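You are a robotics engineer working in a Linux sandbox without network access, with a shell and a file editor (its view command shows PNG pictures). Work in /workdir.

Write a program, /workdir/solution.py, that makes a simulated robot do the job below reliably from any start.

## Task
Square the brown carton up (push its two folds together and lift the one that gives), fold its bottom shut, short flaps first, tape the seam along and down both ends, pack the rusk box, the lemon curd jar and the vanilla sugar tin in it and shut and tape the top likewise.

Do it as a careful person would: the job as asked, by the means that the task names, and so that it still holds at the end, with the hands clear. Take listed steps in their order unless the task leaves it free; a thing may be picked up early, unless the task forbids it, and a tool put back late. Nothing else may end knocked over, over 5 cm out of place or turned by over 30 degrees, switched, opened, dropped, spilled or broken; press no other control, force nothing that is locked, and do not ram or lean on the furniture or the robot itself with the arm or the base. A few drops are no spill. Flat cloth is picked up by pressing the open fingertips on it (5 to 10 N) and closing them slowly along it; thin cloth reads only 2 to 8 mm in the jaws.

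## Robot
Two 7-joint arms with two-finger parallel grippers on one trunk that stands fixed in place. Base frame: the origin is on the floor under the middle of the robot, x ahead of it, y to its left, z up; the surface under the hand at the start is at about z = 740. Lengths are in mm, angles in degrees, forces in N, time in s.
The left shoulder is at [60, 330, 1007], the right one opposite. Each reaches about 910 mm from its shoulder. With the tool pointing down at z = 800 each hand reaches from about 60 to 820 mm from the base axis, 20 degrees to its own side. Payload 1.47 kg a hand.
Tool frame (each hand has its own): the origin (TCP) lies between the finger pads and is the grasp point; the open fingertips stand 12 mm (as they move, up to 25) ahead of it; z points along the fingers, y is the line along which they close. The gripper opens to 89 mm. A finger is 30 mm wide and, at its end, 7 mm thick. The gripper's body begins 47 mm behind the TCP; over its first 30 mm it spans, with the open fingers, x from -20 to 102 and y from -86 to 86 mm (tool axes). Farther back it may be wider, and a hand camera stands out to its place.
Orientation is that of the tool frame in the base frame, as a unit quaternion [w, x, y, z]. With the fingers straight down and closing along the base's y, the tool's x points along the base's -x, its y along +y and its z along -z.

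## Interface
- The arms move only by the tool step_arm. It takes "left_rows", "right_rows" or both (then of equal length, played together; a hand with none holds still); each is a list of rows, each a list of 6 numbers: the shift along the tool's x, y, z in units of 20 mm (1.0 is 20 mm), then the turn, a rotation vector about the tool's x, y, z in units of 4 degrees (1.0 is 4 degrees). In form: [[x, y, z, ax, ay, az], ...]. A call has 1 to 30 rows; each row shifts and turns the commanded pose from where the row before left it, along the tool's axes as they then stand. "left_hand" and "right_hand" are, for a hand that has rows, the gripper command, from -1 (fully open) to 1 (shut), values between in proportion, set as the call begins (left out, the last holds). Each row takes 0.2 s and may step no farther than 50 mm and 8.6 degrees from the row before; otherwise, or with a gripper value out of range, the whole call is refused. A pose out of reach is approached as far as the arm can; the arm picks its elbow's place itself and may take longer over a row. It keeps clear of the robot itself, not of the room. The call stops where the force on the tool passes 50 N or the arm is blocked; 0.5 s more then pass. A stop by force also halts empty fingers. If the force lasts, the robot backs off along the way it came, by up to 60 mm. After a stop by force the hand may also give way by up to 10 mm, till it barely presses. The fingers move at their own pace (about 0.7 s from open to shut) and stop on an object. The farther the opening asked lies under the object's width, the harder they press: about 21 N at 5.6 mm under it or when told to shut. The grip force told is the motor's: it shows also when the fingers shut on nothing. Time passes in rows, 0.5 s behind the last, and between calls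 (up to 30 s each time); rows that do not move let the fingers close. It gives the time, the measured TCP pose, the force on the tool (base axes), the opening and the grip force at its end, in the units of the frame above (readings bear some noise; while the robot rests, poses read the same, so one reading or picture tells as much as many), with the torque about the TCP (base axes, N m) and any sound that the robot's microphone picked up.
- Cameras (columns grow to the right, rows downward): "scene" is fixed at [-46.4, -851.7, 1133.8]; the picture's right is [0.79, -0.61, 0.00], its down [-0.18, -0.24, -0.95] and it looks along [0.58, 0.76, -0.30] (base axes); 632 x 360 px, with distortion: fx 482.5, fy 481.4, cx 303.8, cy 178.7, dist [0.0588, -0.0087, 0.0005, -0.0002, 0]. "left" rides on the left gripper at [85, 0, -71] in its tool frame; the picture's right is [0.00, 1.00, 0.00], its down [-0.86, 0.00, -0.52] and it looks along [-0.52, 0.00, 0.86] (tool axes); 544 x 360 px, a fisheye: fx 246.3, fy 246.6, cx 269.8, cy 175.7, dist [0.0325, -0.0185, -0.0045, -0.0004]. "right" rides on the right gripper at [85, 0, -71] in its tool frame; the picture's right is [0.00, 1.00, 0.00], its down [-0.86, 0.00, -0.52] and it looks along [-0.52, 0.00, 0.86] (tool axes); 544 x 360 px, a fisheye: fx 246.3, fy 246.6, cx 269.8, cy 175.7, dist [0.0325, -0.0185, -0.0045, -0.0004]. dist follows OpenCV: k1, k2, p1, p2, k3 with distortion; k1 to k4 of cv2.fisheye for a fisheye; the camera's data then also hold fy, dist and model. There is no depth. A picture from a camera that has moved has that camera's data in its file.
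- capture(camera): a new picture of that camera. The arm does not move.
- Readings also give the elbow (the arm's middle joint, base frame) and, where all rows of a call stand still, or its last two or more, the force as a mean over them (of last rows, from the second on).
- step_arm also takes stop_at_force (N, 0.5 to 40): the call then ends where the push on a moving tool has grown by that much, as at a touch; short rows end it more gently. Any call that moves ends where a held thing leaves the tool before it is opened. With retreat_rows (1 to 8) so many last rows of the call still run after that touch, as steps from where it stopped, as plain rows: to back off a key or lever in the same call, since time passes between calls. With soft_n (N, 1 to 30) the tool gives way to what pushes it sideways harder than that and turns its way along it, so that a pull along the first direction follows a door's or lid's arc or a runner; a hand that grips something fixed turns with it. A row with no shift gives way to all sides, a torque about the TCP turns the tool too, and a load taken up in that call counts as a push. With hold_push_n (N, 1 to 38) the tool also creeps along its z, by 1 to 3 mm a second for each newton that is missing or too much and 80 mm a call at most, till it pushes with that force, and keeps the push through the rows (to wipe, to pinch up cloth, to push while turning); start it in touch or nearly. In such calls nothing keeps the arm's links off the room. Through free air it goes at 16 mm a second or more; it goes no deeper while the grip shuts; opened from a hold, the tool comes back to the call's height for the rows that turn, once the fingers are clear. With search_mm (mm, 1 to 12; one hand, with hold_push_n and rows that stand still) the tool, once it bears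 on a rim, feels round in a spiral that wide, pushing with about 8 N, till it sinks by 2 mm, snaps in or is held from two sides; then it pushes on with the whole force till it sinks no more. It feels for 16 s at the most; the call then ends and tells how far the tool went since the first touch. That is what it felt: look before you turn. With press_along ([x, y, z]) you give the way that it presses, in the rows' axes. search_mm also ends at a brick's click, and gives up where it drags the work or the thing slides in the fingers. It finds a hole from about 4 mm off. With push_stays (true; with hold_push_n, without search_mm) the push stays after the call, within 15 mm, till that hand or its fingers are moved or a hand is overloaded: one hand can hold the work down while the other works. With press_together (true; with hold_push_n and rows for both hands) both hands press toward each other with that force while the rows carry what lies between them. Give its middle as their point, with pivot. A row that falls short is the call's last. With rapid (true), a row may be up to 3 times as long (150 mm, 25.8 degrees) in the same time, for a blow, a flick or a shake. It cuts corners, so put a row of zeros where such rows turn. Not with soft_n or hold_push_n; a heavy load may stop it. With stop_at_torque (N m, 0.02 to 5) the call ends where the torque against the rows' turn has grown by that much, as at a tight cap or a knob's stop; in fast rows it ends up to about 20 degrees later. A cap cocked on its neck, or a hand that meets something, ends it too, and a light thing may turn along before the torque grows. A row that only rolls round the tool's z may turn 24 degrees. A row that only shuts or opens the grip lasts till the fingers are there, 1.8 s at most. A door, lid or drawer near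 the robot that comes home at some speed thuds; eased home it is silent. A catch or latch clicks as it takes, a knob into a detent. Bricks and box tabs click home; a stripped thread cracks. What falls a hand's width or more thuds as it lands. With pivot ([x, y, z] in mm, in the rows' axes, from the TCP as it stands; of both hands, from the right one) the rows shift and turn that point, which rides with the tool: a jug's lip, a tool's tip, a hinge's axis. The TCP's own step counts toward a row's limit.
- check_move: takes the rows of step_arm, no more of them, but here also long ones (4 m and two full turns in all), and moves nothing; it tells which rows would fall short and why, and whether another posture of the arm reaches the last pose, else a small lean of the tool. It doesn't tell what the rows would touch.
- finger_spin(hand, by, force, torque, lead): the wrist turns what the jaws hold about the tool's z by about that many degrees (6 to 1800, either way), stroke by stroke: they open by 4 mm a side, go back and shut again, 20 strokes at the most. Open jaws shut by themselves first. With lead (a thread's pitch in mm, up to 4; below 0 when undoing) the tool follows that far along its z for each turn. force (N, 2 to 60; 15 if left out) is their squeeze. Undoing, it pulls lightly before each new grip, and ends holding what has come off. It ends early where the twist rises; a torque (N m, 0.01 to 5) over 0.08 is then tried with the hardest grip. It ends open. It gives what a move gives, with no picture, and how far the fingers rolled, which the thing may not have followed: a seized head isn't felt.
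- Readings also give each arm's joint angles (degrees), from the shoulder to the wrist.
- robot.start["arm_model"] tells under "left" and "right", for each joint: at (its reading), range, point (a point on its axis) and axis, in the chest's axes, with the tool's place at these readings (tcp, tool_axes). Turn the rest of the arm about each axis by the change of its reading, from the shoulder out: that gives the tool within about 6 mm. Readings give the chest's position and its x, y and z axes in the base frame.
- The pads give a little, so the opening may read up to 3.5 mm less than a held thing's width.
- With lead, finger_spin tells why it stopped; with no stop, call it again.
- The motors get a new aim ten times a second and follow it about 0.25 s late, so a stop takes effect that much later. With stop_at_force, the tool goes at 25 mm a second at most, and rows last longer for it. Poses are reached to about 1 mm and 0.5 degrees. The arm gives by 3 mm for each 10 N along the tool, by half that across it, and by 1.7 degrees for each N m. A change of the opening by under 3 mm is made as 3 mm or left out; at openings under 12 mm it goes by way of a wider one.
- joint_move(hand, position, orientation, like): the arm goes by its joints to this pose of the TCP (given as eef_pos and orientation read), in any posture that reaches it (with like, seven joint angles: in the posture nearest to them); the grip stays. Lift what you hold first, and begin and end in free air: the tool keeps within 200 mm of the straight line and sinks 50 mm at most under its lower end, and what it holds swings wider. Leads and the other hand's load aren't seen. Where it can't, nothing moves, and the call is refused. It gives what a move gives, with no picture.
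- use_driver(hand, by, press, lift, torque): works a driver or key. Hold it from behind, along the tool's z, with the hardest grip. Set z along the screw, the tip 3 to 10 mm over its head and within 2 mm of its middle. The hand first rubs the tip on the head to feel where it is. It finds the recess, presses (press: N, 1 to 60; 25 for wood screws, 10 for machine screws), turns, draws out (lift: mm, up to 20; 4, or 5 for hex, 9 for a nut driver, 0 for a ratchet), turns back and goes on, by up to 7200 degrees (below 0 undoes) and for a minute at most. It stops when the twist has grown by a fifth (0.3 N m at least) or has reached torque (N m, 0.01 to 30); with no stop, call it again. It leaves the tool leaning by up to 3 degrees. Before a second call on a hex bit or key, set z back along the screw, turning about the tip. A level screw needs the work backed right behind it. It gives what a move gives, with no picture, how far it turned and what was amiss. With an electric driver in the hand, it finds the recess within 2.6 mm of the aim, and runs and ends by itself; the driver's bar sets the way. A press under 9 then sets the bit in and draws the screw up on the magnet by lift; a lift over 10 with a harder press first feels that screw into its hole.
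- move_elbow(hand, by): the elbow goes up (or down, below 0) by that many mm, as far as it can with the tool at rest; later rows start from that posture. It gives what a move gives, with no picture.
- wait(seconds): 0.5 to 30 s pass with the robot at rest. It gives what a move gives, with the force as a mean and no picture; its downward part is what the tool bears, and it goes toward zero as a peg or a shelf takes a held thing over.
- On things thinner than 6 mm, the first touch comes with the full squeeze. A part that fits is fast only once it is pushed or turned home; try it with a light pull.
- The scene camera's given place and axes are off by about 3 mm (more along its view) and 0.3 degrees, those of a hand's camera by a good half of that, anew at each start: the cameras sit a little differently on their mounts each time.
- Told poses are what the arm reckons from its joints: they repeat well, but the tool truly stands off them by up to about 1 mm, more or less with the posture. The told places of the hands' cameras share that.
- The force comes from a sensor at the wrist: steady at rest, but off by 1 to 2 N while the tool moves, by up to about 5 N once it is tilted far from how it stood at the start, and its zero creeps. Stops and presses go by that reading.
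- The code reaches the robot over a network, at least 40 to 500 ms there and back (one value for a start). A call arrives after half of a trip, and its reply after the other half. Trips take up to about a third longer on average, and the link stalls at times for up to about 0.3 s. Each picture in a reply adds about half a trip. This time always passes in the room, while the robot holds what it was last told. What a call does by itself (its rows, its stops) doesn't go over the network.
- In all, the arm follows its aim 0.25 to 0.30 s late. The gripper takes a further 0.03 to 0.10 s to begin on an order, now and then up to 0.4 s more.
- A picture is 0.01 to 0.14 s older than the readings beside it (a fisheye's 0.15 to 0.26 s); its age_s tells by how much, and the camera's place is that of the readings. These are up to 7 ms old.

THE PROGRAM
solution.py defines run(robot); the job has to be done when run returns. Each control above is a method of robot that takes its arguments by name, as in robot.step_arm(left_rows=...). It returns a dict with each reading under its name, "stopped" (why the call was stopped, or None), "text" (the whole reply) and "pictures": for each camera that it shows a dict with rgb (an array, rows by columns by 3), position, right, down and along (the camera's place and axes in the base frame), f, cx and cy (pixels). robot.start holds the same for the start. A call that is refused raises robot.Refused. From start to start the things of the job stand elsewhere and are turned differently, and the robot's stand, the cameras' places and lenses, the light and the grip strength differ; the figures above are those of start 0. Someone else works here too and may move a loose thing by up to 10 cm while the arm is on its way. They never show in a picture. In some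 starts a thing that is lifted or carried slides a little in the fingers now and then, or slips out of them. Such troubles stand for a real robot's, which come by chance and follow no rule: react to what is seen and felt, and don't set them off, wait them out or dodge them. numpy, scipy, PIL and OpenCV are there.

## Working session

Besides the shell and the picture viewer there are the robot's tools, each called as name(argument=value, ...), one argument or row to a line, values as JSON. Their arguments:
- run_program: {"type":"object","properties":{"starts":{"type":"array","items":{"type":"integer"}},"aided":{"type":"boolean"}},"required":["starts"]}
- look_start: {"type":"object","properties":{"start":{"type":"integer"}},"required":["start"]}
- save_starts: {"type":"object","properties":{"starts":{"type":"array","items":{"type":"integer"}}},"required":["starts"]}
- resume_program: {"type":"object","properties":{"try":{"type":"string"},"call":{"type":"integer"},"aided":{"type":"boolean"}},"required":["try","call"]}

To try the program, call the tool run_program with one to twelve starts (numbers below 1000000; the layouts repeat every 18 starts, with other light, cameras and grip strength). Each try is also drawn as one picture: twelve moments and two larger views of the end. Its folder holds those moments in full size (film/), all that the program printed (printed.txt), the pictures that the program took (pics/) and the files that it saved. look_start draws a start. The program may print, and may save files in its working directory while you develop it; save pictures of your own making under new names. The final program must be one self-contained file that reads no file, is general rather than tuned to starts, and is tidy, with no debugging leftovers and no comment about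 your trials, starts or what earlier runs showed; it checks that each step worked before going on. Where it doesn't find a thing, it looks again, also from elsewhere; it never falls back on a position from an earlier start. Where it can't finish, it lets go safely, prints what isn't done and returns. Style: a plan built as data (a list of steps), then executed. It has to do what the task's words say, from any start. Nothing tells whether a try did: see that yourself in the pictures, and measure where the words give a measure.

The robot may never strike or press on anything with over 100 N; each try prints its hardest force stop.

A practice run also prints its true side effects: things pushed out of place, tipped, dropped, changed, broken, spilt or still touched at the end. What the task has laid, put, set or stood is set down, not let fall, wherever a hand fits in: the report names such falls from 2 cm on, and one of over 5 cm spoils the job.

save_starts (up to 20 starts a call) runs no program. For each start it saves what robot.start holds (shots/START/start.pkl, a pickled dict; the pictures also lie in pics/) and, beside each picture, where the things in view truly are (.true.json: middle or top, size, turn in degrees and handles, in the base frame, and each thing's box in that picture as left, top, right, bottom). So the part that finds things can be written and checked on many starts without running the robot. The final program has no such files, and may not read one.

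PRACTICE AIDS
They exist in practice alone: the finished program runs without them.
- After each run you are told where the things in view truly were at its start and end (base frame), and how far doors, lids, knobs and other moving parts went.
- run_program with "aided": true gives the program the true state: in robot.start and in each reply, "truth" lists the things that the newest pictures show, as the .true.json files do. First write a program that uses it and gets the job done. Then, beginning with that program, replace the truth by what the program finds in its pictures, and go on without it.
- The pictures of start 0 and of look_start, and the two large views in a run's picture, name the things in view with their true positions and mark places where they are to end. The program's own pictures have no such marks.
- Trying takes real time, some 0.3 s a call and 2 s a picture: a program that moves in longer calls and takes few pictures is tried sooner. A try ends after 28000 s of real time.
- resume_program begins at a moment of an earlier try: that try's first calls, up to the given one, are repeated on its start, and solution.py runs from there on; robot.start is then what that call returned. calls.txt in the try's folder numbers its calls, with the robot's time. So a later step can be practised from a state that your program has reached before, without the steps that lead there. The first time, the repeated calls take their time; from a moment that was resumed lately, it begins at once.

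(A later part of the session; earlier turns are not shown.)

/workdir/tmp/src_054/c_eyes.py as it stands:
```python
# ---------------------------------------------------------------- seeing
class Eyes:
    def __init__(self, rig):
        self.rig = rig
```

```bash
cd /workdir && cat src/c_eyes.py; cat dev.py; cat lg.sh; cat vt.py
```

```text
# ---------------------------------------------------------------- outlines

# colours as log(red / green) and log(green / blue) against white, how far they may stray, and how much glare pales them
BROWN, RED, GOLD = (0.25, 0.40, 0.36, 0), (0.78, 0.12, 0.32, 0), (0.17, 0.72, 0.30, 0.75)
BLUE, WHITE, ORANGE = (-0.45, -0.32, 0.36, 0.5), (0.05, 0.10, 0.20, 0), (0.52, 0.45, 0.24, 0)
AMBER = (0.34, 0.58, 0.5, 0)
HUE, WOOD_HUE = np.float32([1, -0.6]), 0.06
LIDS = {'lemon curd jar': (25., GOLD), 'vanilla sugar tin': (28., BLUE)}
SAMPLES = (np.arange(3) + 0.5) / 3


def line(a, b, outward, colour, piece=36.):
    """An edge in short pieces of three points, each with the way out of the thing and the colour within."""
    count = max(1, round(np.linalg.norm(np.subtract(b, a)) / piece))
    share = (np.arange(count)[:, None] + SAMPLES)[..., None] / count
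    points = a + share * np.subtract(b, a)
    return np.concatenate([points, np.broadcast_to([*outward, *colour], (count, 3, 7))], axis=-1)


def arc(middle, radius, colour, first=0., last=360., count=12):
    angles = first + (last - first) * (np.arange(count)[:, None] + SAMPLES) / count
    outward = np.stack([cos(angles), sin(angles), 0 * angles], axis=-1)
    return np.concatenate([middle + radius * outward, outward, np.broadcast_to(colour, (count, 3, 4))], axis=-1)


def rectangle(left, right, near, far, z, colour, piece=36., skew=0.):
    def corner(u, v):
        return u + v * sin(skew), v, z
    return [line(corner(left, v), corner(right, v), side * Y, colour, piece) for v, side in ((near, -1), (far, 1))] + [
        line(corner(u, near), corner(u, far), side * X, colour, piece) for u, side in ((left, -1), (right, 1))]


def flat_outline(angle=2.):
    """The carton lying on its front wall, its side walls raised by the angle."""
    left, z = -HALF_U + 2 * HALF_V * cos(angle), 3 + 2 * HALF_V * sin(angle)
    right = left + 2 * HALF_U
    edges = [line((u, -ON_FLAPS, h), (u, ON_FLAPS, h), side * X, BROWN, 42) for u, h, side in ((-HALF_U, 5, -1), (right + 2, z - 2, 1))]
    for side in (-1, 1):
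        v = side * ON_FLAPS
        edges += [line((-HALF_U, v, 5), (left, v, z), side * Y, BROWN, 48), line((left, v, z), (right, v, z), side * Y, BROWN, 44)]
        edges += [line((left - 3 * way, side * 55, z), (left - 3 * way, v, z), way * X, BROWN, 24) for way in (-1, 1)]
    return edges


def lying_outline(far):
    return rectangle(-HALF_U - 1, HALF_U + 1, -ON_FLAPS, far - 1, FACE, BROWN)


def shut_outline(skew=0.):
    return rectangle(-HALF_U, HALF_U, -FACE + 1.5, FACE - 1.5, ON_BOTTOM, BROWN, 26, skew)


def on_long_flap(side, angle, radius, u, skew):
    return (u + side * HALF_V * sin(skew), side * (HALF_V - radius * sin(angle) + CARD * max(0, cos(2 * angle))),
            LONG_HINGE + radius * cos(angle))


def long_flap_outline(side, angle, skew=0.):
    """The tip and the two ends of an upper long flap."""
    def edge(first, last, outward):
        return line(on_long_flap(side, angle, *first, skew), on_long_flap(side, angle, *last, skew), outward, BROWN)
    return [edge((FLAP, -HALF_U), (FLAP, HALF_U), (-side if angle > 25 else side) * Y)] + [
        edge((0, end * HALF_U), (FLAP, end * HALF_U), end * X) for end in (-1, 1)]


def open_outline(skew=0., left=0., right=0., long=0., uneven=0.):
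    """The upper flaps of an upright carton, folded in by the given angles."""
    def on_short(side, radius, v):
        angle = left if side < 0 else right
        return (side * (HALF_U - radius * sin(angle) + CARD * cos(angle)) + v * sin(skew), v,
                SHORT_HINGE + radius * cos(angle) + CARD * sin(angle))
    shorts_in, edges = max(left, right) > 30, []
    for side in (-1, 1):
        angle = long + side * uneven
        edges += long_flap_outline(side, angle, skew)[:3 if abs(long) > 25 or shorts_in else 1]
        if abs(long) > 25:
            hinge = [on_long_flap(side, angle, 0, u, skew) for u in (-HALF_U, HALF_U)]
            edges.append(line(*hinge, np.sign(long) * side * Y, BROWN))
        if long > 25:
            continue
        edges.append(line(on_short(side, FLAP, -HALF_V), on_short(side, FLAP, HALF_V), (-side if shorts_in else side) * X, BROWN, 30))
        if shorts_in:
            edges.append(line(*[(side * END + v * sin(skew), v, SHORT_HINGE) for v in (-HALF_V, HALF_V)], side * X, BROWN))
            edges += [line(on_short(side, 0, v * 74), on_short(side, FLAP, v * 74), v * Y, BROWN) for v in (-1, 1)]
    return edges


def tape_outline(end, aside=0.):
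    """The edges of the tape down one end wall (end is -1 or 1) or along the seam (0)."""
    ends = ((end * END, ON_BOTTOM - 12), (end * END, ON_BOTTOM - 48)) if end else ((-HALF_U, ON_BOTTOM), (HALF_U, ON_BOTTOM))
    return [line(*[(u, aside + side * TAPE_WIDTH / 2, z) for u, z in ends], side * Y, AMBER, 18) for side in (-1, 1)]


def placed(T, edges):
    return [np.concatenate([at(T, edge[..., :3]), edge[..., 3:]], axis=-1) for edge in edges]


def gun_outline(side):
    """The tape gun with its open side up (1), its plate up (-1), or on edge, resting on its roll and handle (0)."""
    near, far = (side * HANDLE[1] + way * HANDLE_WIDTH / 2 for way in (-1, 1))
    if side > 0:
        return [arc(HUB + 26 * Z, 37, RED)] + rectangle(-295, -165, near, far, 14, RED, 22)
    if side < 0:
        plate = [line((-183, -18, 26), (-183, -75, 26), -X, WHITE, 14), line((-183, -75, 26), (-80, -75, 26), -Y, WHITE),
                 line((-183, -18, 26), (-80, -9, 26), Y, WHITE), arc(HUB * [1, -1, 1] + 22 * Z, 37, RED, -145, -35, 4)]
        return placed(shift(0, 0, 8) @ turn(Y, -4), plate + rectangle(-295, -186, near, far, 14, RED, 22)[:3])
    roll = [line((-140, y, 62), (-72, y, 62), np.sign(y) * Y, AMBER, 18) for y in (-24, 24)]
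    roll.append(line((-160, -24, 25), (-160, 24, 25), -X, AMBER, 16))
    return roll + placed(shift(HUB[0], 0, 24.5) @ turn(Y, -21), rectangle(-189, -59, -15.5, 15.5, 36, RED, 22)[:3])


def good_outline(name):
    length, width, height = GOODS[name]
    if name in LIDS:
        return [arc(height * Z, *LIDS[name])]
    return (rectangle(-length / 2, length / 2, -width / 2, width / 2, height, ORANGE, 26)
            + rectangle(-46, 46, -18.5, 18.5, height, WHITE, 20))


# A thing to look for: its outline, the outline's own figures (first value and range), the point to look at,
# how far it may be turned from where it is expected, and the share of the outline that has to show.
Sought = collections.namedtuple('Sought', 'name outline figures middle swing least')
Fit = collections.namedtuple('Fit', 'name pose figures score')

SKEW, UNEVEN, RIM = {'skew': (0, 5)}, {'uneven': (0, 5)}, (0, 0, ON_FLAPS - 10)
CARTON = {sought.name: sought for sought in (
    Sought('flat', flat_outline, {}, (75, 0, 90), 40, 0.36),
    Sought('half open', flat_outline, {'angle': (38, 32)}, (75, 0, 110), 24, 0.42),
    Sought('squared', functools.partial(lying_outline, ON_FLAPS), {}, (0, 0, FACE + 40), 24, 0.42),
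    Sought('on its side', functools.partial(lying_outline, ON_BOTTOM), {}, (0, -35, FACE), 24, 0.42),
    Sought('open', open_outline, {'skew': (0, 10), 'long': (-4, 14)}, RIM, 24, 0.42),
    Sought('spread', open_outline, {**SKEW, 'long': (-52, 14), **UNEVEN}, (0, 0, ON_FLAPS), 24, 0.37),
    Sought('shorts in', open_outline, {'left': (72, 24), 'right': (72, 24), **SKEW, 'long': (0, 10), **UNEVEN}, RIM, 24, 0.45),
    Sought('ajar', open_outline, {'long': (54, 16), **UNEVEN, **SKEW}, RIM, 24, 0.42),
    Sought('held shut', shut_outline, SKEW, (70, 10, ON_BOTTOM), 8, 0.33),
    Sought('shut', shut_outline, SKEW, (0, 0, ON_BOTTOM), 24, 0.42))}
GUN = {side: Sought(name, functools.partial(gun_outline, side), {}, (x, side * HANDLE[1], 14), 180, 0.6)
       for side, x, name in ((1, -190, 'tape gun'), (-1, -200, 'upturned tape gun'), (0, -222, 'tape gun on edge'))}
WARES = {name: Sought(name, functools.partial(good_outline, name), {}, (0, 0, size[2]),
                      0 if name in LIDS else 90, 0.55) for name, size in GOODS.items()}
TAPE = {end: Sought('tape', functools.partial(tape_outline, end), {'aside': (0, 18)}, (0, 0, 0), 0, 0.35) for end in (-1, 0, 1)}


# ---------------------------------------------------------------- seeing

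class View:
    """A picture of a hand's camera, in which outlines are sought."""

    def __init__(self, picture, opening):
        self.picture = picture
        self.axes = np.column_stack([picture[axis] for axis in ('right', 'down', 'along')]).astype(np.float32)
        rgb = picture['rgb'].astype(np.float32)
        white = np.log(np.median(rgb[-22:-4, 170:-170], axis=(0, 1)) + 2)
        rows, columns = np.indices(rgb.shape[:2]) - np.array([picture['cy'], picture['cx']])[:, None, None]
        beside = np.clip(1.2 * (abs(columns) - opening - 26), 0, 90)
        free = (rows < np.where(abs(columns) < opening - 10, 135, 20 + beside)) & (np.hypot(rows, columns) < 262)
        self.layers = {}
        for blur in (1, 1.5, 2.5):
            r, g, b = np.moveaxis(np.log(cv2.GaussianBlur(rgb, (0, 0), blur) + 2) - white, -1, 0)
            self.layers[blur] = np.dstack([(r + g + b) / 3, r - g, g - b, free]).astype(np.float32)

    def sample(self, points, blur):
        """Brightness, two colour ratios and a share of being in view, at each of the points."""
        x, y, z = np.moveaxis((points - self.picture['position']).astype(np.float32) @ self.axes, -1, 0)
        aside = np.hypot(x, y) + 1e-6
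        angle = np.minimum(np.arctan2(aside, z), 1.4)
        scale = angle * np.polyval(np.float32([*self.picture['dist'][3::-1], 1]), angle * angle) / aside
        columns = np.float32(self.picture['cx'] + self.picture['f'] * x * scale).reshape(len(points), -1)
        rows = np.float32(self.picture['cy'] + self.picture['fy'] * y * scale).reshape(len(points), -1)
        return cv2.remap(self.layers[blur], columns, rows, cv2.INTER_LINEAR).reshape(*x.shape, 4)

    @staticmethod
    def stray(seen, colour):
        """How far the sampled colours lie from the expected ones, in units of what is allowed."""
        glare = colour[..., 3:] * np.clip((seen[..., :1] + 0.3) / 1.1, 0, 1)
        return np.linalg.norm(seen[..., 1:3] - colour[..., :2] * (1 - glare), axis=-1) / colour[..., 2]

    def support(self, pieces, base, places, span, blur):
        """For each place (x, y, yaw in the frame base) and each piece, how well the picture shows that edge."""
        c, s = cos(places[:, 2]), sin(places[:, 2])
        turns = base[:3, :3] @ np.moveaxis([[c, -s, 0 * c], [s, c, 0 * c], [0 * c, 0 * c, 1 + 0 * c]], -1, 0)
        origins = at(base, places * [1, 1, 0])
        sides = np.stack([pieces[..., :3] + way * span * pieces[..., 3:6] for way in (-1, 1)])
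        points = sides.reshape(-1, 3) @ np.swapaxes(turns, 1, 2) + origins[:, None]
        seen = self.sample(points, blur).reshape(len(places), 2, -1, 3, 4).mean(3)
        inside, outside, colour = seen[:, 0], seen[:, 1], pieces[:, 0, 6:]
        step = outside - inside
        hue = (step[..., 1:3] @ HUE) * np.sign(WOOD_HUE - colour[:, :2] @ HUE)
        contrast = (step[..., 0] / 0.35) ** 2 + (step[..., 2] / 0.15) ** 2 + (np.maximum(hue, 0) / 0.03) ** 2
        doubt = self.stray(inside, colour) ** 4 + (np.minimum(hue, 0) / 0.035) ** 2
        return contrast / (contrast + 1) / (1 + doubt) * (np.minimum(inside[..., 3], outside[..., 3]) > 0.99)

    def find(self, sought, guess, reach, swing):
        """The best fit of the thing within reach mm and swing degrees of the guess, which has the benefit of the doubt."""
        middle = np.array([*sought.middle[:2], 0])
        base = guess @ shift(middle)

        def outline(figures):
            return np.concatenate(sought.outline(**figures)) - np.pad(middle, (0, 7))

        figures = {name: first for name, (first, _) in sought.figures.items()}
        pieces = outline(figures)
        notch = 450 / np.linalg.norm(pieces[..., :2], axis=-1).max()
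        shifts, turns = (step * np.arange(-int(far / step), int(far / step) + 1) for far, step in ((reach, 6.), (swing, notch)))
        places = np.stack(np.meshgrid(shifts, shifts, turns, indexing='ij'), axis=-1)
        scores, likely, colour = np.zeros(places.shape[:3]), np.ones(places.shape[:2], bool), pieces[-1, 0, 6:]
        if reach and tuple(colour) != BROWN:
            seen = self.sample(at(base, places[:, :, 0] * [1, 1, 0] + sought.middle[2] * Z), 2.5)
            likely = self.stray(seen, colour) < 1.3
        for row in np.flatnonzero(likely.any(1)):
            tried = places[row, likely[row]].reshape(-1, 3)
            scores[row, likely[row]] = self.support(pieces, base, tried, 5, 2.5).mean(1).reshape(-1, len(turns))
        peaks = (scores == ndimage.maximum_filter(scores, 3)) & (scores > 0)
        seeds = [np.zeros(3), *places[peaks][np.argsort(-scores[peaks])[:5]]]
        moves = np.array(list(itertools.product((0, -1, 1), repeat=3))) * [2.5, 2.5, notch / 3 * (swing > 0)] * (reach > 0)
        fits = [self.refine(outline, sought.figures, base, seed, moves) for seed in seeds]
        place, figures, score = max(fits, key=lambda fit: fit[2] + 0.04 * (np.hypot(*fit[0][:2]) < 25))
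        return Fit(sought.name, base @ frame(*place[:2], 0, place[2]) @ shift(-middle), figures, score)

    def red_patch(self):
        """The middle and the size, in pixels, of the largest red patch ahead of the fingers."""
        patches = ndimage.label(self.layers[1.5][:150, :, 1:3] @ HUE > 0.35)[0]
        patch = patches == 1 + np.bincount(patches.ravel(), minlength=2)[1:].argmax()
        return np.array([*np.argwhere(patch).sum(0) / max(patch.sum(), 1), np.sqrt(patch.sum())])

    def refine(self, outline, ranges, base, place, moves):
        figures = {name: first for name, (first, _) in ranges.items()}
        for share, span, blur in ((1, 4, 2.5), (0.5, 3, 1.5), (0.25, 2, 1), (0.1, 2, 1)):
            for name, (_, spread) in ranges.items():
                options = [{**figures, name: figures[name] + share ** 1.5 * spread * step} for step in np.linspace(-1, 1, 11)]
                figures = max(options, key=lambda option: self.support(outline(option), base, place[None], span, blur).mean())
            pieces = outline(figures)
            for _ in range(4):
                place = place + share * moves[self.support(pieces, base, place + share * moves, span, blur).mean(1).argmax()]
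        return place, figures, float(self.support(pieces, base, place[None], 3, 1.5).mean())


class Eyes:
    """Takes the hands' cameras to where things can be seen from above."""

    STATIONS = {'left': [(440, 130), (430, 380), (600, 100)], 'right': [(450, -330), (450, -600), (680, -420)]}

    def __init__(self, rig):
        self.rig = rig
        self.last = None

    @staticmethod
    def above(point, heading=0., height=300.):
        return touching(downward(np.zeros(3), heading, 14, heading + 180), CAMERA, point + height * Z)

    def over(self, station):
        return self.above(np.array([*station, TABLE]), 0, 430)

    def look(self, hand, tool=None):
        if tool is not None:
            tool = in_reach(hand, tool, 690)
            if max(gap(tool, self.rig.aim[hand])) > 6:
                self.rig.travel(max(tool[2, 3], 1030), **{hand: tool})
        self.last = View(self.rig.picture(hand), self.rig.width(hand))
        return self.last

    @staticmethod
    def best(view, options, guess, reach):
        """The option that shows best, and by how much it does what it has to."""
        for most in (24, 180):
            fits = [(view.find(sought, guess, reach, min(most, sought.swing)), sought) for sought in options]
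            fit, sought = max(fits, key=lambda pair: pair[0].score / pair[1].least)
            if fit.score >= sought.least or sought.swing <= most:
                break
        return fit, sought, fit.score / sought.least

    def follow(self, hand, options, guess, heading=0., height=300.):
        """Looks down on where a thing is expected, goes after it if it lies elsewhere, and looks again if in doubt."""
        sought, offsets = options[0], [(0, 0, 0), (25, 40, 40), (-25, -40, 80)]
        for _ in range(5):
            x, y, z = offsets[0]
            point = at(guess, sought.middle) + [x, y, 0]
            fit, found, sureness = self.best(self.look(hand, self.above(point, heading, height + z)), options, guess, 130)
            near = np.linalg.norm((at(fit.pose, found.middle) - point)[:2]) < 40 + np.hypot(x, y)
            if near and sureness >= 1:
                return fit
            if sureness >= 0.7 and not near:
                guess, sought = fit.pose, found
            elif not (offsets := offsets[1:]):
                break
        return None

    def search(self, hands, options, level, yaw):
        """Looks over the table for a thing that lies at that level."""
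        for hand in hands:
            for station in self.STATIONS[hand]:
                guess = frame(*station, level, yaw) @ shift(*-np.array(options[0].middle[:2]), 0)
                fit, _, sureness = self.best(self.look(hand, self.over(station)), options, guess, 290)
                if 0.6 <= sureness < 1:
                    fit = self.follow(hand, options, fit.pose)
                if sureness >= 0.6 and fit:
                    return fit
        return None


"""dev wrapper: builds job.py from src/, truth-driven eyes, logging, resume at step boundaries"""
import sys,os,pickle,json,time,importlib.util
sys.path.insert(0,'/workdir')
import numpy as np
import job as J
from job import *
np.set_printoptions(precision=1,suppress=True,linewidth=200)
def tdict(t):
    if isinstance(t,dict): t=t.get('things',t)
    return {x['name'].replace('brown carton ',''):x for x in (t or [])}
def brief(T):
    c=T.get('brown carton')
    return (f"{c['centre']} {c['yaw']} {c['tilt']} " if c else '')+' '.join(f"{''.join(w[0] for w in k.split()) if 'bottom' not in k else k[0]+'Bf'}={x['now']:.0f}" for k,x in sorted(T.items()) if 'now' in x)
class Counter:
    def __init__(s,robot): s.r=robot;s.n=0;s.start=robot.start;s.Refused=robot.Refused;s.last=None;s.moved=0;s.shots=[];s.tag='';s.w={}
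    def __getattr__(s,k):
        f=getattr(s.r,k)
        def g(**a):
            r=f(**a);s.n+=1;s.last=r;s.w.update({h:r[h+'_width'] for h in HANDS if h+'_width' in r})
            if k=='capture':
                s.shots=s.shots[-1:];s.shots.append(dict(tool={h:(r[h+'_eef_pos'],r[h+'_orientation']) for h in HANDS if h+'_eef_pos' in r},n=s.n,tag=s.tag,cam=a['camera'],pic={**r['pictures'][a['camera']],'w':s.w.get(a['camera'],0)},truth=r.get('truth')))
                pickle.dump(s.shots[-1],open(f'shot_{s.n:03d}.pkl','wb'))
            elif k not in('check_move','wait'):
                s.moved=s.n
                hs=[h for h in HANDS if h+'_rows' in a or a.get('hand')==h]
                print(f"  #{s.n} t{r['clock']:.0f} {k[:4]}{len(a.get(hs[0]+'_rows',[])) if hs else ''}",*[f"{h[0]}:{np.array(r[h+'_eef_pos']).round().astype(int)} F{np.array(r[h+'_force'])} w{r[h+'_width']:.0f} q{np.array(r[h+'_joint angles']).round().astype(int)}".replace('  ',' ').replace('  ',' ') for h in hs],(r['stopped'] or '')[:90],*[l for l in r['text'].split('\n') if 'sound' in l.lower()])
            return r
        return g
def true_pose(name,T,fit):
    if name in GOODS: c=T.get(name);return c and frame(*c['centre'][:2],c['centre'][2]-GOODS[name][2]/2,c['yaw'])
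    if 'gun' in name: c=T.get('red tape gun');return c and frame(*c['centre'][:2],GUN_LEVEL,c['yaw'])@shift(141.5,-50.5*(-1 if 'up' in name else 1),0)
    c=T.get('brown carton')
    if not c or name=='tape': return None
    F=frame(*c['centre'][:2],fit.pose[2,3],-97+wrap(c['yaw']+97,180))
    return min((F@shift(0,d,0) for d in (76.6,-76.6)),key=lambda A:gap(A,fit.pose)[0]) if 45<c['tilt']<135 else F
def spy(R):
    find=J.View.find
    def logged(s,sought,guess,reach,swing):
        t0=time.process_time();f=find(s,sought,guess,reach,swing);T=tdict(R.shots[-1]['truth']);true=true_pose(f.name,T,f);e=''
        if true is not None: e=f"err {np.r_[at(inv(true),f.pose[:3,3])[:2],0 if f.name in LIDS else wrap(yaw_of(f.pose)-yaw_of(true),180 if f.name in GOODS else 360)]}"
        fl=' '.join(w for w in brief(T).split() if '=' in w and (w.startswith('lw') or w[1:3]==('Bf' if f.pose[2,3]>830 else 'tf'))) if f.name in CARTON and f.figures else ''
        print(f"   SEE#{R.shots[-1]['n']} {f.name} {f.score:.2f} {f.pose[:3,3].round().astype(int)} {yaw_of(f.pose):.0f} {e}",*[f'{k}={v:.0f}' for k,v in f.figures.items()],'|',fl,f'{time.process_time()-t0:.1f}s')
        with open('finds.pkl','ab') as o: pickle.dump((R.shots[-1]['n'],sought.name,sought.outline.args if hasattr(sought.outline,'args') else (),guess,reach,swing,tuple(f)),o)
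        return f
    J.View.find=logged
import clear
TRACE=set()
def watch(job):
    rig=job.rig;play=rig.play
    def logged(paths,grips,**o):
        w={h:grips.get(h,rig.width(h)) for h in HANDS};n=len(next(iter(paths.values())));d=[];g=[];low=[]
        for k in [*range(0,n,2),n-1]:
            T={h:paths[h][k] if h in paths else rig.aim[h] for h in HANDS}
            d.append(clear.hands(T['left'],w['left'],T['right'],w['right']))
            if job.in_hand is not None:
                G=at(T['right']@inv(job.in_hand),clear.GUN)
                g.append(clear.tree(int(w['left']/5)*5).query(at(inv(T['left']),G))[0].min())
        if min(d)<25 or (g and min(g)<25): print(f'   ! hands {min(d):.0f} at row {2*np.argmin(d)}/{n}',f'gun-left {min(g):.0f} at {2*np.argmin(g)}' if g else '')
        r=play(paths,grips,**o)
        if rig.robot.step in TRACE:
            rig.robot.capture(camera='scene');print('      >',brief(tdict(rig.robot.last.get('truth'))))
        return r
    rig.play=logged
def session(robot,plan=None,resume=None,stop=None,most=6):
    """resume=(run, k): k-th executed step of that run"""
    out=sys.stdout;sys.stdout=open('log.txt','w',buffering=1)
    try: _session(robot,plan or J.PLAN,resume,stop,most)
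    finally:
        sys.stdout=out;L=open('log.txt').read().split('\n')
        print([l for l in L if l.startswith('==')][-1][:90],*[l[:130] for l in L if l.startswith(('Could','While'))],sep='\n')
class Stop(Exception): pass
def _session(robot,plan,resume,stop,most):
    R=Counter(robot);job=J.Job(R);first=0;saved=[];watch(job);spy(R);fails=[0]
    if resume:
        saved=pickle.load(open(f'/workdir/runs/{resume[0]}/states.pkl','rb'))[:resume[1]+1]
        first,n,aim,holds,state=pickle.loads(saved.pop());R.n=R.moved=n;job.rig.aim=aim;job.rig.holds=holds;job.__dict__.update(state)
    def wrapped(i,st):
        def act(job,*a):
            saved.append(pickle.dumps((i,R.moved,job.rig.aim,job.rig.holds,{k:v for k,v in job.__dict__.items() if k not in('rig','eyes')})))
            pickle.dump(saved,open('states.pkl','wb'));R.step=i;R.tag=f'{i} {st.action.__name__}'
            print(f'== step {i} k{len(saved)-1} (resume call {R.moved})',st.what)
            if i==stop or fails[0]>=most: raise Stop
            try: st.action(job,*a)
            except Trouble as e:
                fails[0]+=1;print('TROUBLE',e,'|',[x.lineno for x in __import__('traceback').extract_tb(e.__traceback__)][1:],job.rig.reading['text'][-150:].replace('\n',' '));R.tag='trouble'
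                for c in('scene','right'): R.capture(camera=c);T=tdict(R.last.get('truth'));print('   TRUE',brief(T),*[f"{k}:{T[k]['centre']}{T[k]['yaw']},{T[k].get('tilt')}" for k in(*GOODS,'red tape gun') if k in T])
                raise
        return st._replace(action=act)
    try: print('== end; undone',len(J.execute(job,[wrapped(i,st) for i,st in enumerate(plan)],robot.Refused,first)))
    except Stop: pass
#!/bin/bash
# lg.sh run_start K0 K1 [q] : log of executed steps k0..k1
f=$(ls -d /workdir/runs/$1*|head -1)/log.txt
if [ -n "$4" ]; then sed -n "/== step [0-9]* k$2 /,/== step [0-9]* k$3 /p" $f | sed 's/  */ /g; s/\[ /[/g' | cut -c1-200; else sed -n "/== step [0-9]* k$2 /,/== step [0-9]* k$3 /p" $f | sed 's/q\[[^]]*\]//g; s/stopped in row/S/; s/\.0,/,/g; s/  */ /g; s/\[ /[/g; s/ t[0-9]* step/ s/' | cut -c1-150; fi
"""vision tests on saved shots"""
import sys,glob,pickle,time,functools
import numpy as np,cv2,cam,dev,lay
from PIL import Image,ImageDraw
from job import *
def W(pic): return pic.get('w',0)
def shots(runs,f):
    for run in runs:
        for p in sorted(glob.glob(f'/workdir/runs/{run}*/shot_*.pkl')):
            s=pickle.load(open(p,'rb'))
            if s['cam']!='scene' and f(s): s['run']=p.split('/')[-2];s['T']=dev.tdict(s.get('truth'));yield s
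def draw(pic,outline,fit,text='',k=2):
    im=Image.fromarray(pic['rgb']).resize((544*k,360*k),Image.BICUBIC);d=ImageDraw.Draw(im)
    P=np.concatenate(outline(**fit.figures));uv=cam.project(pic,at(fit.pose,P[...,:3]))
    s=View(pic,W(pic)).support(P,fit.pose,np.zeros((1,3)),3,1.5)[0]
    for q,w in zip(uv,s):
        for u,v in q: d.ellipse([(u+.5)*k-1.2,(v+.5)*k-1.2,(u+.5)*k+1.2,(v+.5)*k+1.2],fill=(0,255,0) if w>.5 else (255,255,0) if w>.3 else (255,0,255))
    d.text((3,3),text,fill='yellow');return im
def sheet(ims,cols,crop=None):
    if crop: ims=[i.crop(crop) for i in ims]
    w,h=ims[0].size;o=Image.new('RGB',(w*cols,h*((len(ims)+cols-1)//cols)))
    for k,i in enumerate(ims): o.paste(i,(k%cols*w,k//cols*h))
    o.save('/workdir/tmp/v.png')
def err(true,fit,period=360): return np.r_[at(inv(true),fit.pose[:3,3])[:2],wrap(yaw_of(fit.pose)-yaw_of(true),period)]
K={"taped on side":"on side","bottom up":"open","bottom short":"shorts in","top short":"shorts in","shut":"held","taped bottom up":"shut"}
def box_true(s):
    c=s["T"]["brown carton"];up=45<c["tilt"]<135;z=c["centre"][2] if up else TABLE+FACE
    F=frame(*c["centre"][:2],z+(1.3 if z<800 else 0),-97+wrap(c["yaw"]+97,180))
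    if up: return F@shift(0,76.6*(1 if z>830 else -1),0)
    return F
def gun_true(c): return frame(*c['centre'][:2],GUN_LEVEL,c['yaw'])@shift(141.5,-50.5,0)
def sought_of(name,args):
    if name=='tape': return TAPE[args[0]]
    if name in CARTON: return CARTON[name]
    if name in WARES: return WARES[name]
    return [g for g in GUN.values() if g.name==name][0]
def finds(run):
    d=glob.glob(f'/workdir/runs/{run}*')[0];out=[]
    with open(d+'/finds.pkl','rb') as o:
        while True:
            try: n,name,args,guess,reach,swing,f=pickle.load(o)
            except EOFError: break
            out.append(dict(n=n,name=name,args=args,guess=guess,reach=reach,swing=swing,fit=Fit(*f),dir=d))
    return out
def load(d,n):
    s=pickle.load(open(f'{d}/shot_{n:03d}.pkl','rb'));s['T']=dev.tdict(s.get('truth'));return s
def show(items,cols=2,k=1.5,redo=False,crop=None):
    """items: (run,n,name or None)"""
    ims=[]
    for run,n,name in items:
        d=glob.glob(f'/workdir/runs/{run}*')[0];s=load(d,n)
        F=[f for f in finds(run) if f['n']==n and f['name']==name]
        if not F:
            im=Image.fromarray(s['pic']['rgb']).resize((1088,720),Image.BICUBIC);ImageDraw.Draw(im).text((3,3),f'{run} {n}',fill='yellow')
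        else:
            f=F[-1];so=sought_of(f['name'],f['args']);fit=View(s['pic'],W(s['pic'])).find(so,f['guess'],f['reach'],f['swing']) if redo else f['fit']
            im=draw(s['pic'],so.outline,fit,f'{run} {n} {name} {fit.score:.2f}')
        if crop: im=im.crop(crop)
        ims.append(im.resize((int(im.width*k/2),int(im.height*k/2)),Image.LANCZOS))
    sheet(ims,cols)
```

```bash
cd /workdir && sed -n 296,428p src/d_job.py
```

```text
            return HALF_U + 2 * HALF_V * cos(angle) + CARD * sin(angle), CARD + 2 + 2 * HALF_V * sin(angle)

        def backing(angle, push=0.):
            return stop(-HALF_U + push - CARD * sin(angle), np.interp(angle, [55, 76], [4, 14]))

        def opening(angle):
            share = np.interp(angle, [9, 16, 32], [1, 0.55, 0.1])
            u, z = fold(angle)
            return backing(angle, 25 * share), lifter(u - 16 * share, z, np.interp(angle, [10, 40], [12, 0]))

        def overfolding(angle):
            push = np.interp(angle, [32, 60, 68, 77, 90, 100, 130], [4, 2, 2.5, 6, 8, 7, 3])
            way = np.interp(angle, [60, 77], [angle / 2, 90])
            return presser(angle, np.interp(angle, [30, 62, 82, 100], [60, 50, 15, 0]), push * cos(way), push * sin(way))

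        def both(pairs, **how):
            rig.move([pair[0] for pair in pairs], [pair[1] for pair in pairs], **how)

        def push_open():
            rig.travel(860, raised(stop(-118, 4), 3), lifter(268, 11, 12), grips={'left': 60, 'right': 60}, speed=30)
            rig.move(left=stop(-116, 4), speed=2)
            both([opening(2)], speed=2.5, rest=1)
            require(rig.force('right')[1] < -10, 'the folds of the carton are not between the hands')
            both([opening(a) for a in steps(2, 16, 1.8)], speed=2.5)
            both([opening(a) for a in steps(16, 34, 3.6)], speed=10, rest=2)
            if np.linalg.norm(rig.force('right')) > 9:
                both([opening(a) for a in steps(34, 2, 4)] + [(stop(-118, 4), lifter(268, 11, 12))], speed=8)
                raise Trouble('the carton did not open')
            self.opened = 33
            both([opening(a) for a in steps(34, 76, 6)], speed=10, rest=SET_ROWS)
            both([(backing(a, 1), lifter(*fold(a), 0)) for a in steps(76, 14, 5)], speed=10)
            both([(backing(14, -2), lifter(285, 50, 0)), (backing(14, -2), lifter(280, 130, 0))], speed=20)

        if self.opened > 10:
            rig.travel(950, backing(14, -8), presser(self.opened + 12, 20), grips={'left': 60, 'right': 60}, speed=30)
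        else:
            push_open()
        above = self.opened + 12
        both([(backing(14), presser(above, 20))], speed=20)
        rig.move(right=[presser(a, np.interp(a, [14, 45], [35, 20])) for a in steps(above, 14, 5)], speed=12)
        both([(backing(14, 2.5), overfolding(14))], speed=6, swing=5)
        both([(backing(a, 2.5), overfolding(a)) for a in steps(14, 77, 4)]
             + [(prop(a), overfolding(a)) for a in steps(77, 92, 3)], speed=8, rest=2)
        require(rig.force('right')[2] > 5, 'the fingers lost the fold of the carton')
        rig.move(left=[prop(92, -8), raised(prop(92, -25), 50), raised(prop(92, -140), 170)], speed=25)
        rig.move(right=[overfolding(a) for a in steps(92, 132, 4)], speed=9)
        for peak in range(136, 152, 3):
            rig.move(right=overfolding(peak), speed=4, rest=2)
            if rig.force('right')[2] > 9:
                break
        require(rig.force('right')[2] > 3, 'the fingers lost the fold of the carton')
        rig.move(right=[overfolding(a) for a in (*[peak] * SET_ROWS, *steps(peak, 92, 4))], speed=9)
        rig.move(right=raised(rig.aim['right'], 20), speed=3)
        self.box = C @ shift(-10, 0, FACE)
        self.find_box('squared')

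    # ---- turning the carton over

    def carry(self, end, corners, contact, stance):
        """Takes the carton between both hands, by its end walls, and sets it down with its frame at end."""
        rig, start = self.rig, self.box

        def hands(carton, off):
            poses = {}
            for hand, side in SIDE.items():
                slope, wrist = stance[hand]
                T = pose(np.zeros(3), [-side * cos(slope), 0, -sin(slope)], -Z)
                T = touching(T, [-15, 0, tip_length(45)], [side * (END + off), 0, 0])
                poses[hand] = carton @ shift(0, *contact) @ turn(X, wrist) @ T
            return poses

        def squeeze(carton):
            return (rig.force('right') - rig.force('left')) @ carton[:3, 0] / 2

        def lifted(s):
            T = between(start, end, s)
            return raised(T, TABLE + 10 - at(T, corners)[:, 2].min())

        rig.travel(start[2, 3] + corners[:, 2].max() + 60, **hands(start, 32), grips={'left': 45, 'right': 45})
        rig.tuck_elbow('left', 8)
        rig.move(**hands(start, 18), speed=12, rest=2)
        free, off = squeeze(start), -4.
        for _ in range(5):
            rig.move(**hands(start, off), speed=3, rest=2)
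            missing = 8 - (squeeze(start) - free)
            if abs(missing) < 1.2:
                break
            off -= float(np.clip(missing * 0.7, -3, 3))
        require(abs(missing) < 3, 'the carton is not between the hands')
        path = [hands(lifted(s), off) for s in np.linspace(0, 1, 16)]
        rig.move(**{hand: [p[hand] for p in path] for hand in HANDS}, speed=16, swing=6, rest=2)
        rig.move(**hands(raised(end, -0.5), off), speed=4, rest=1)
        rig.move(**{hand: [T, raised(T, 60)] for hand, T in hands(end, 22).items()}, speed=15)

    def roll(self, state, result, height, offset, contact, left, right):
        """Rolls the carton a quarter turn away from the robot; its middle ends that high and that far off its spot."""
        self.find_box(state)
        start, goal = self.box, shift(*offset, height) @ self.spot
        self.carry(goal @ turn(X, -90), box_corners(*EXTENT[state]), contact, {'left': left, 'right': right})
        self.box = goal
        try:
            self.find_box(result)
        except Trouble:
            self.box = start
            raise

    # ---- flaps

    def fold_short_flaps(self, peak):
        rig = self.rig
        F = self.place_box('open', 'shorts in').pose

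        def tips(angles, off=0.):
            return {hand: [F @ on_flap(downward(np.zeros(3), 90 - 90 * side, np.interp(a, [110, 150], [15, 6]), 90 - 90 * side),
                                       np.array([side * HALF_U, 0, SHORT_HINGE]), side * X, a,
                                       np.interp(a, [110, 165], [52, 42]), off) for a in angles]
                    for hand, side in SIDE.items()}
        start = tips([0], 14)
        rig.travel(F[2, 3] + ON_FLAPS + 45, start['left'][0], start['right'][0], grips={'left': 0, 'right': 0})
        require(not rig.move(**tips([0, 10, 20]), speed=9, stop_at_force=15), 'a short flap is jammed')
        rig.move(**tips([*steps(20, peak, 8), *[peak] * SET_ROWS, *steps(peak, 55, 10)]), speed=9)
        rig.move(**{hand: shift(F[:3, :3] @ [side * 45, 0, 80]) @ rig.aim[hand] for hand, side in SIDE.items()}, speed=20)
        angles = self.find_box('shorts in', 'open').figures
        require(min(angles.get(side, 0) for side in HANDS) > 48 and gap(F, self.box)[0] < 35, 'a short flap is not folded in')

    def fold_long_flaps(self):
        rig = self.rig
        fit = self.place_box('shorts in', *['ajar', 'shut'] * self.folded)
        F, clear = fit.pose, fit.pose[2, 3] + ON_FLAPS + 45
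        near_angle, far_angle = (fit.figures.get('long', 88) + side * fit.figures.get('uneven', 0) for side in (-1, 1))

        def fork(height):
            v = np.interp(height, [-5, 12], [46, 37])
```

```bash
cd /workdir && ls runs | tail -30; grep -n "TROUBLE" runs/067_start42/log.txt runs/067_start45/log.txt | cut -c1-200; ls runs/067_start42 | head -80 | tr '\n' ' '
```

```text
060_start6
061_start17
061_start3
061_start4
061_start8
062_start17
062_start4
062_start8
063_start17
063_start4
063_start8
064_start17
064_start4
064_start8
065_start22
065_start23
065_start34
066_start28
066_start31
066_start35
066_start40
067_start36
067_start37
067_start38
067_start39
067_start41
067_start42
067_start43
067_start44
067_start45
runs/067_start42/log.txt:134:TROUBLE the tape gun has slid in the fingers | [1213, 49]  right_elbow: [217.9, -215.0, 1231.0] chest position: [0.1, 0.3, 1007.1] chest axes: [[1.0, 0.0, 0.0001], [0.0, 1
runs/067_start42/log.txt:162:TROUBLE the carton is not seen shorts in or ajar or shut | [1103, 765, 759, 750, 49] , 102.8, 38.4] right_elbow: [-37.9, -344.1, 1288.0] chest position: [0.2, 0.1, 1007.1]
runs/067_start42/log.txt:182:TROUBLE the carton is not seen shorts in or ajar or shut | [1103, 765, 759, 750, 49] , 103.0, 39.6] right_elbow: [-36.0, -349.0, 1288.0] chest position: [0.2, 0.1, 1007.1]
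runs/067_start42/log.txt:202:TROUBLE the carton is not seen shorts in or ajar or shut | [1103, 765, 759, 750, 49] , 103.3, 40.7] right_elbow: [-31.9, -356.0, 1288.8] chest position: [0.2, 0.1, 1007.1]
runs/067_start42/log.txt:223:TROUBLE the carton is not seen shorts in or ajar or shut | [1103, 765, 759, 750, 49] , 103.2, 37.8] right_elbow: [-36.9, -339.9, 1288.0] chest position: [0.2, 0.1, 1007.1]
runs/067_start42/log.txt:243:TROUBLE the carton is not seen shorts in or ajar or shut | [1103, 765, 759, 750, 49] , 103.2, 39.1] right_elbow: [-35.1, -347.1, 1289.0] chest position: [0.2, 0.1, 1007.1]
runs/067_start45/log.txt:291:TROUBLE the fingers missed the vanilla sugar tin | [1319, 290] allow a turn about the tool's z of: [110.0, -290.0] chest position: [0.0, 0.1, 1007.1] chest axes: [[1.0, 0.
runs/067_start45/log.txt:324:TROUBLE the right hand lost what it held | [1321, 369, 362, 59, 235] .0, -0.0001], [0.0, 0.0001, 1.0]] heard: thud stopped in row 18 (right hand): the held thing left the 
runs/067_start45/log.txt:419:TROUBLE the tape gun has slid in the fingers | [1213, 49] right_elbow: [219.9, -243.9, 1243.0] chest position: [-0.2, 0.3, 1007.1] chest axes: [[1.0, 0.0, 0.0002], [0.0, 1
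runs/067_start45/log.txt:439:TROUBLE the right hand fell short by 24 mm and 2 degrees | [887, 810, 809, 658, 638, 369, 362, 59, 250] chest position: [0.1, -0.1, 1007.1] chest axes: [[1.0, 0.0, -0.0001
runs/067_start45/log.txt:603:TROUBLE the tape gun is nowhere to be seen | [887, 812, 1356, 49] 233.8] chest position: [0.2, -0.0, 1007.0] chest axes: [[1.0, 0.0, -0.0001], [0.0, 1.0, 0.0], [0.0001, 0.
runs/067_start45/log.txt:631:TROUBLE the carton is not seen shorts in or ajar or shut | [1103, 765, 759, 750, 49] 360.0, 1263.9] chest position: [0.2, 0.2, 1007.0] chest axes: [[1.0, 0.0, 0.0], [0.0, 
calls.txt film film.png finds.pkl log.txt pics printed.txt shot_003.pkl shot_005.pkl shot_007.pkl shot_011.pkl shot_014.pkl shot_016.pkl shot_021.pkl shot_025.pkl shot_033.pkl shot_042.pkl shot_070.pkl shot_073.pkl shot_087.pkl shot_089.pkl shot_100.pkl shot_102.pkl shot_121.pkl shot_125.pkl shot_131.pkl shot_137.pkl shot_138.pkl shot_139.pkl shot_151.pkl shot_154.pkl shot_157.pkl shot_158.pkl shot_159.pkl shot_165.pkl shot_168.pkl shot_171.pkl shot_172.pkl shot_173.pkl shot_179.pkl shot_182.pkl shot_185.pkl shot_186.pkl shot_187.pkl shot_194.pkl shot_197.pkl shot_200.pkl shot_201.pkl shot_202.pkl shot_208.pkl shot_211.pkl shot_214.pkl shot_215.pkl shot_216.pkl solution.py states.pkl 
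```

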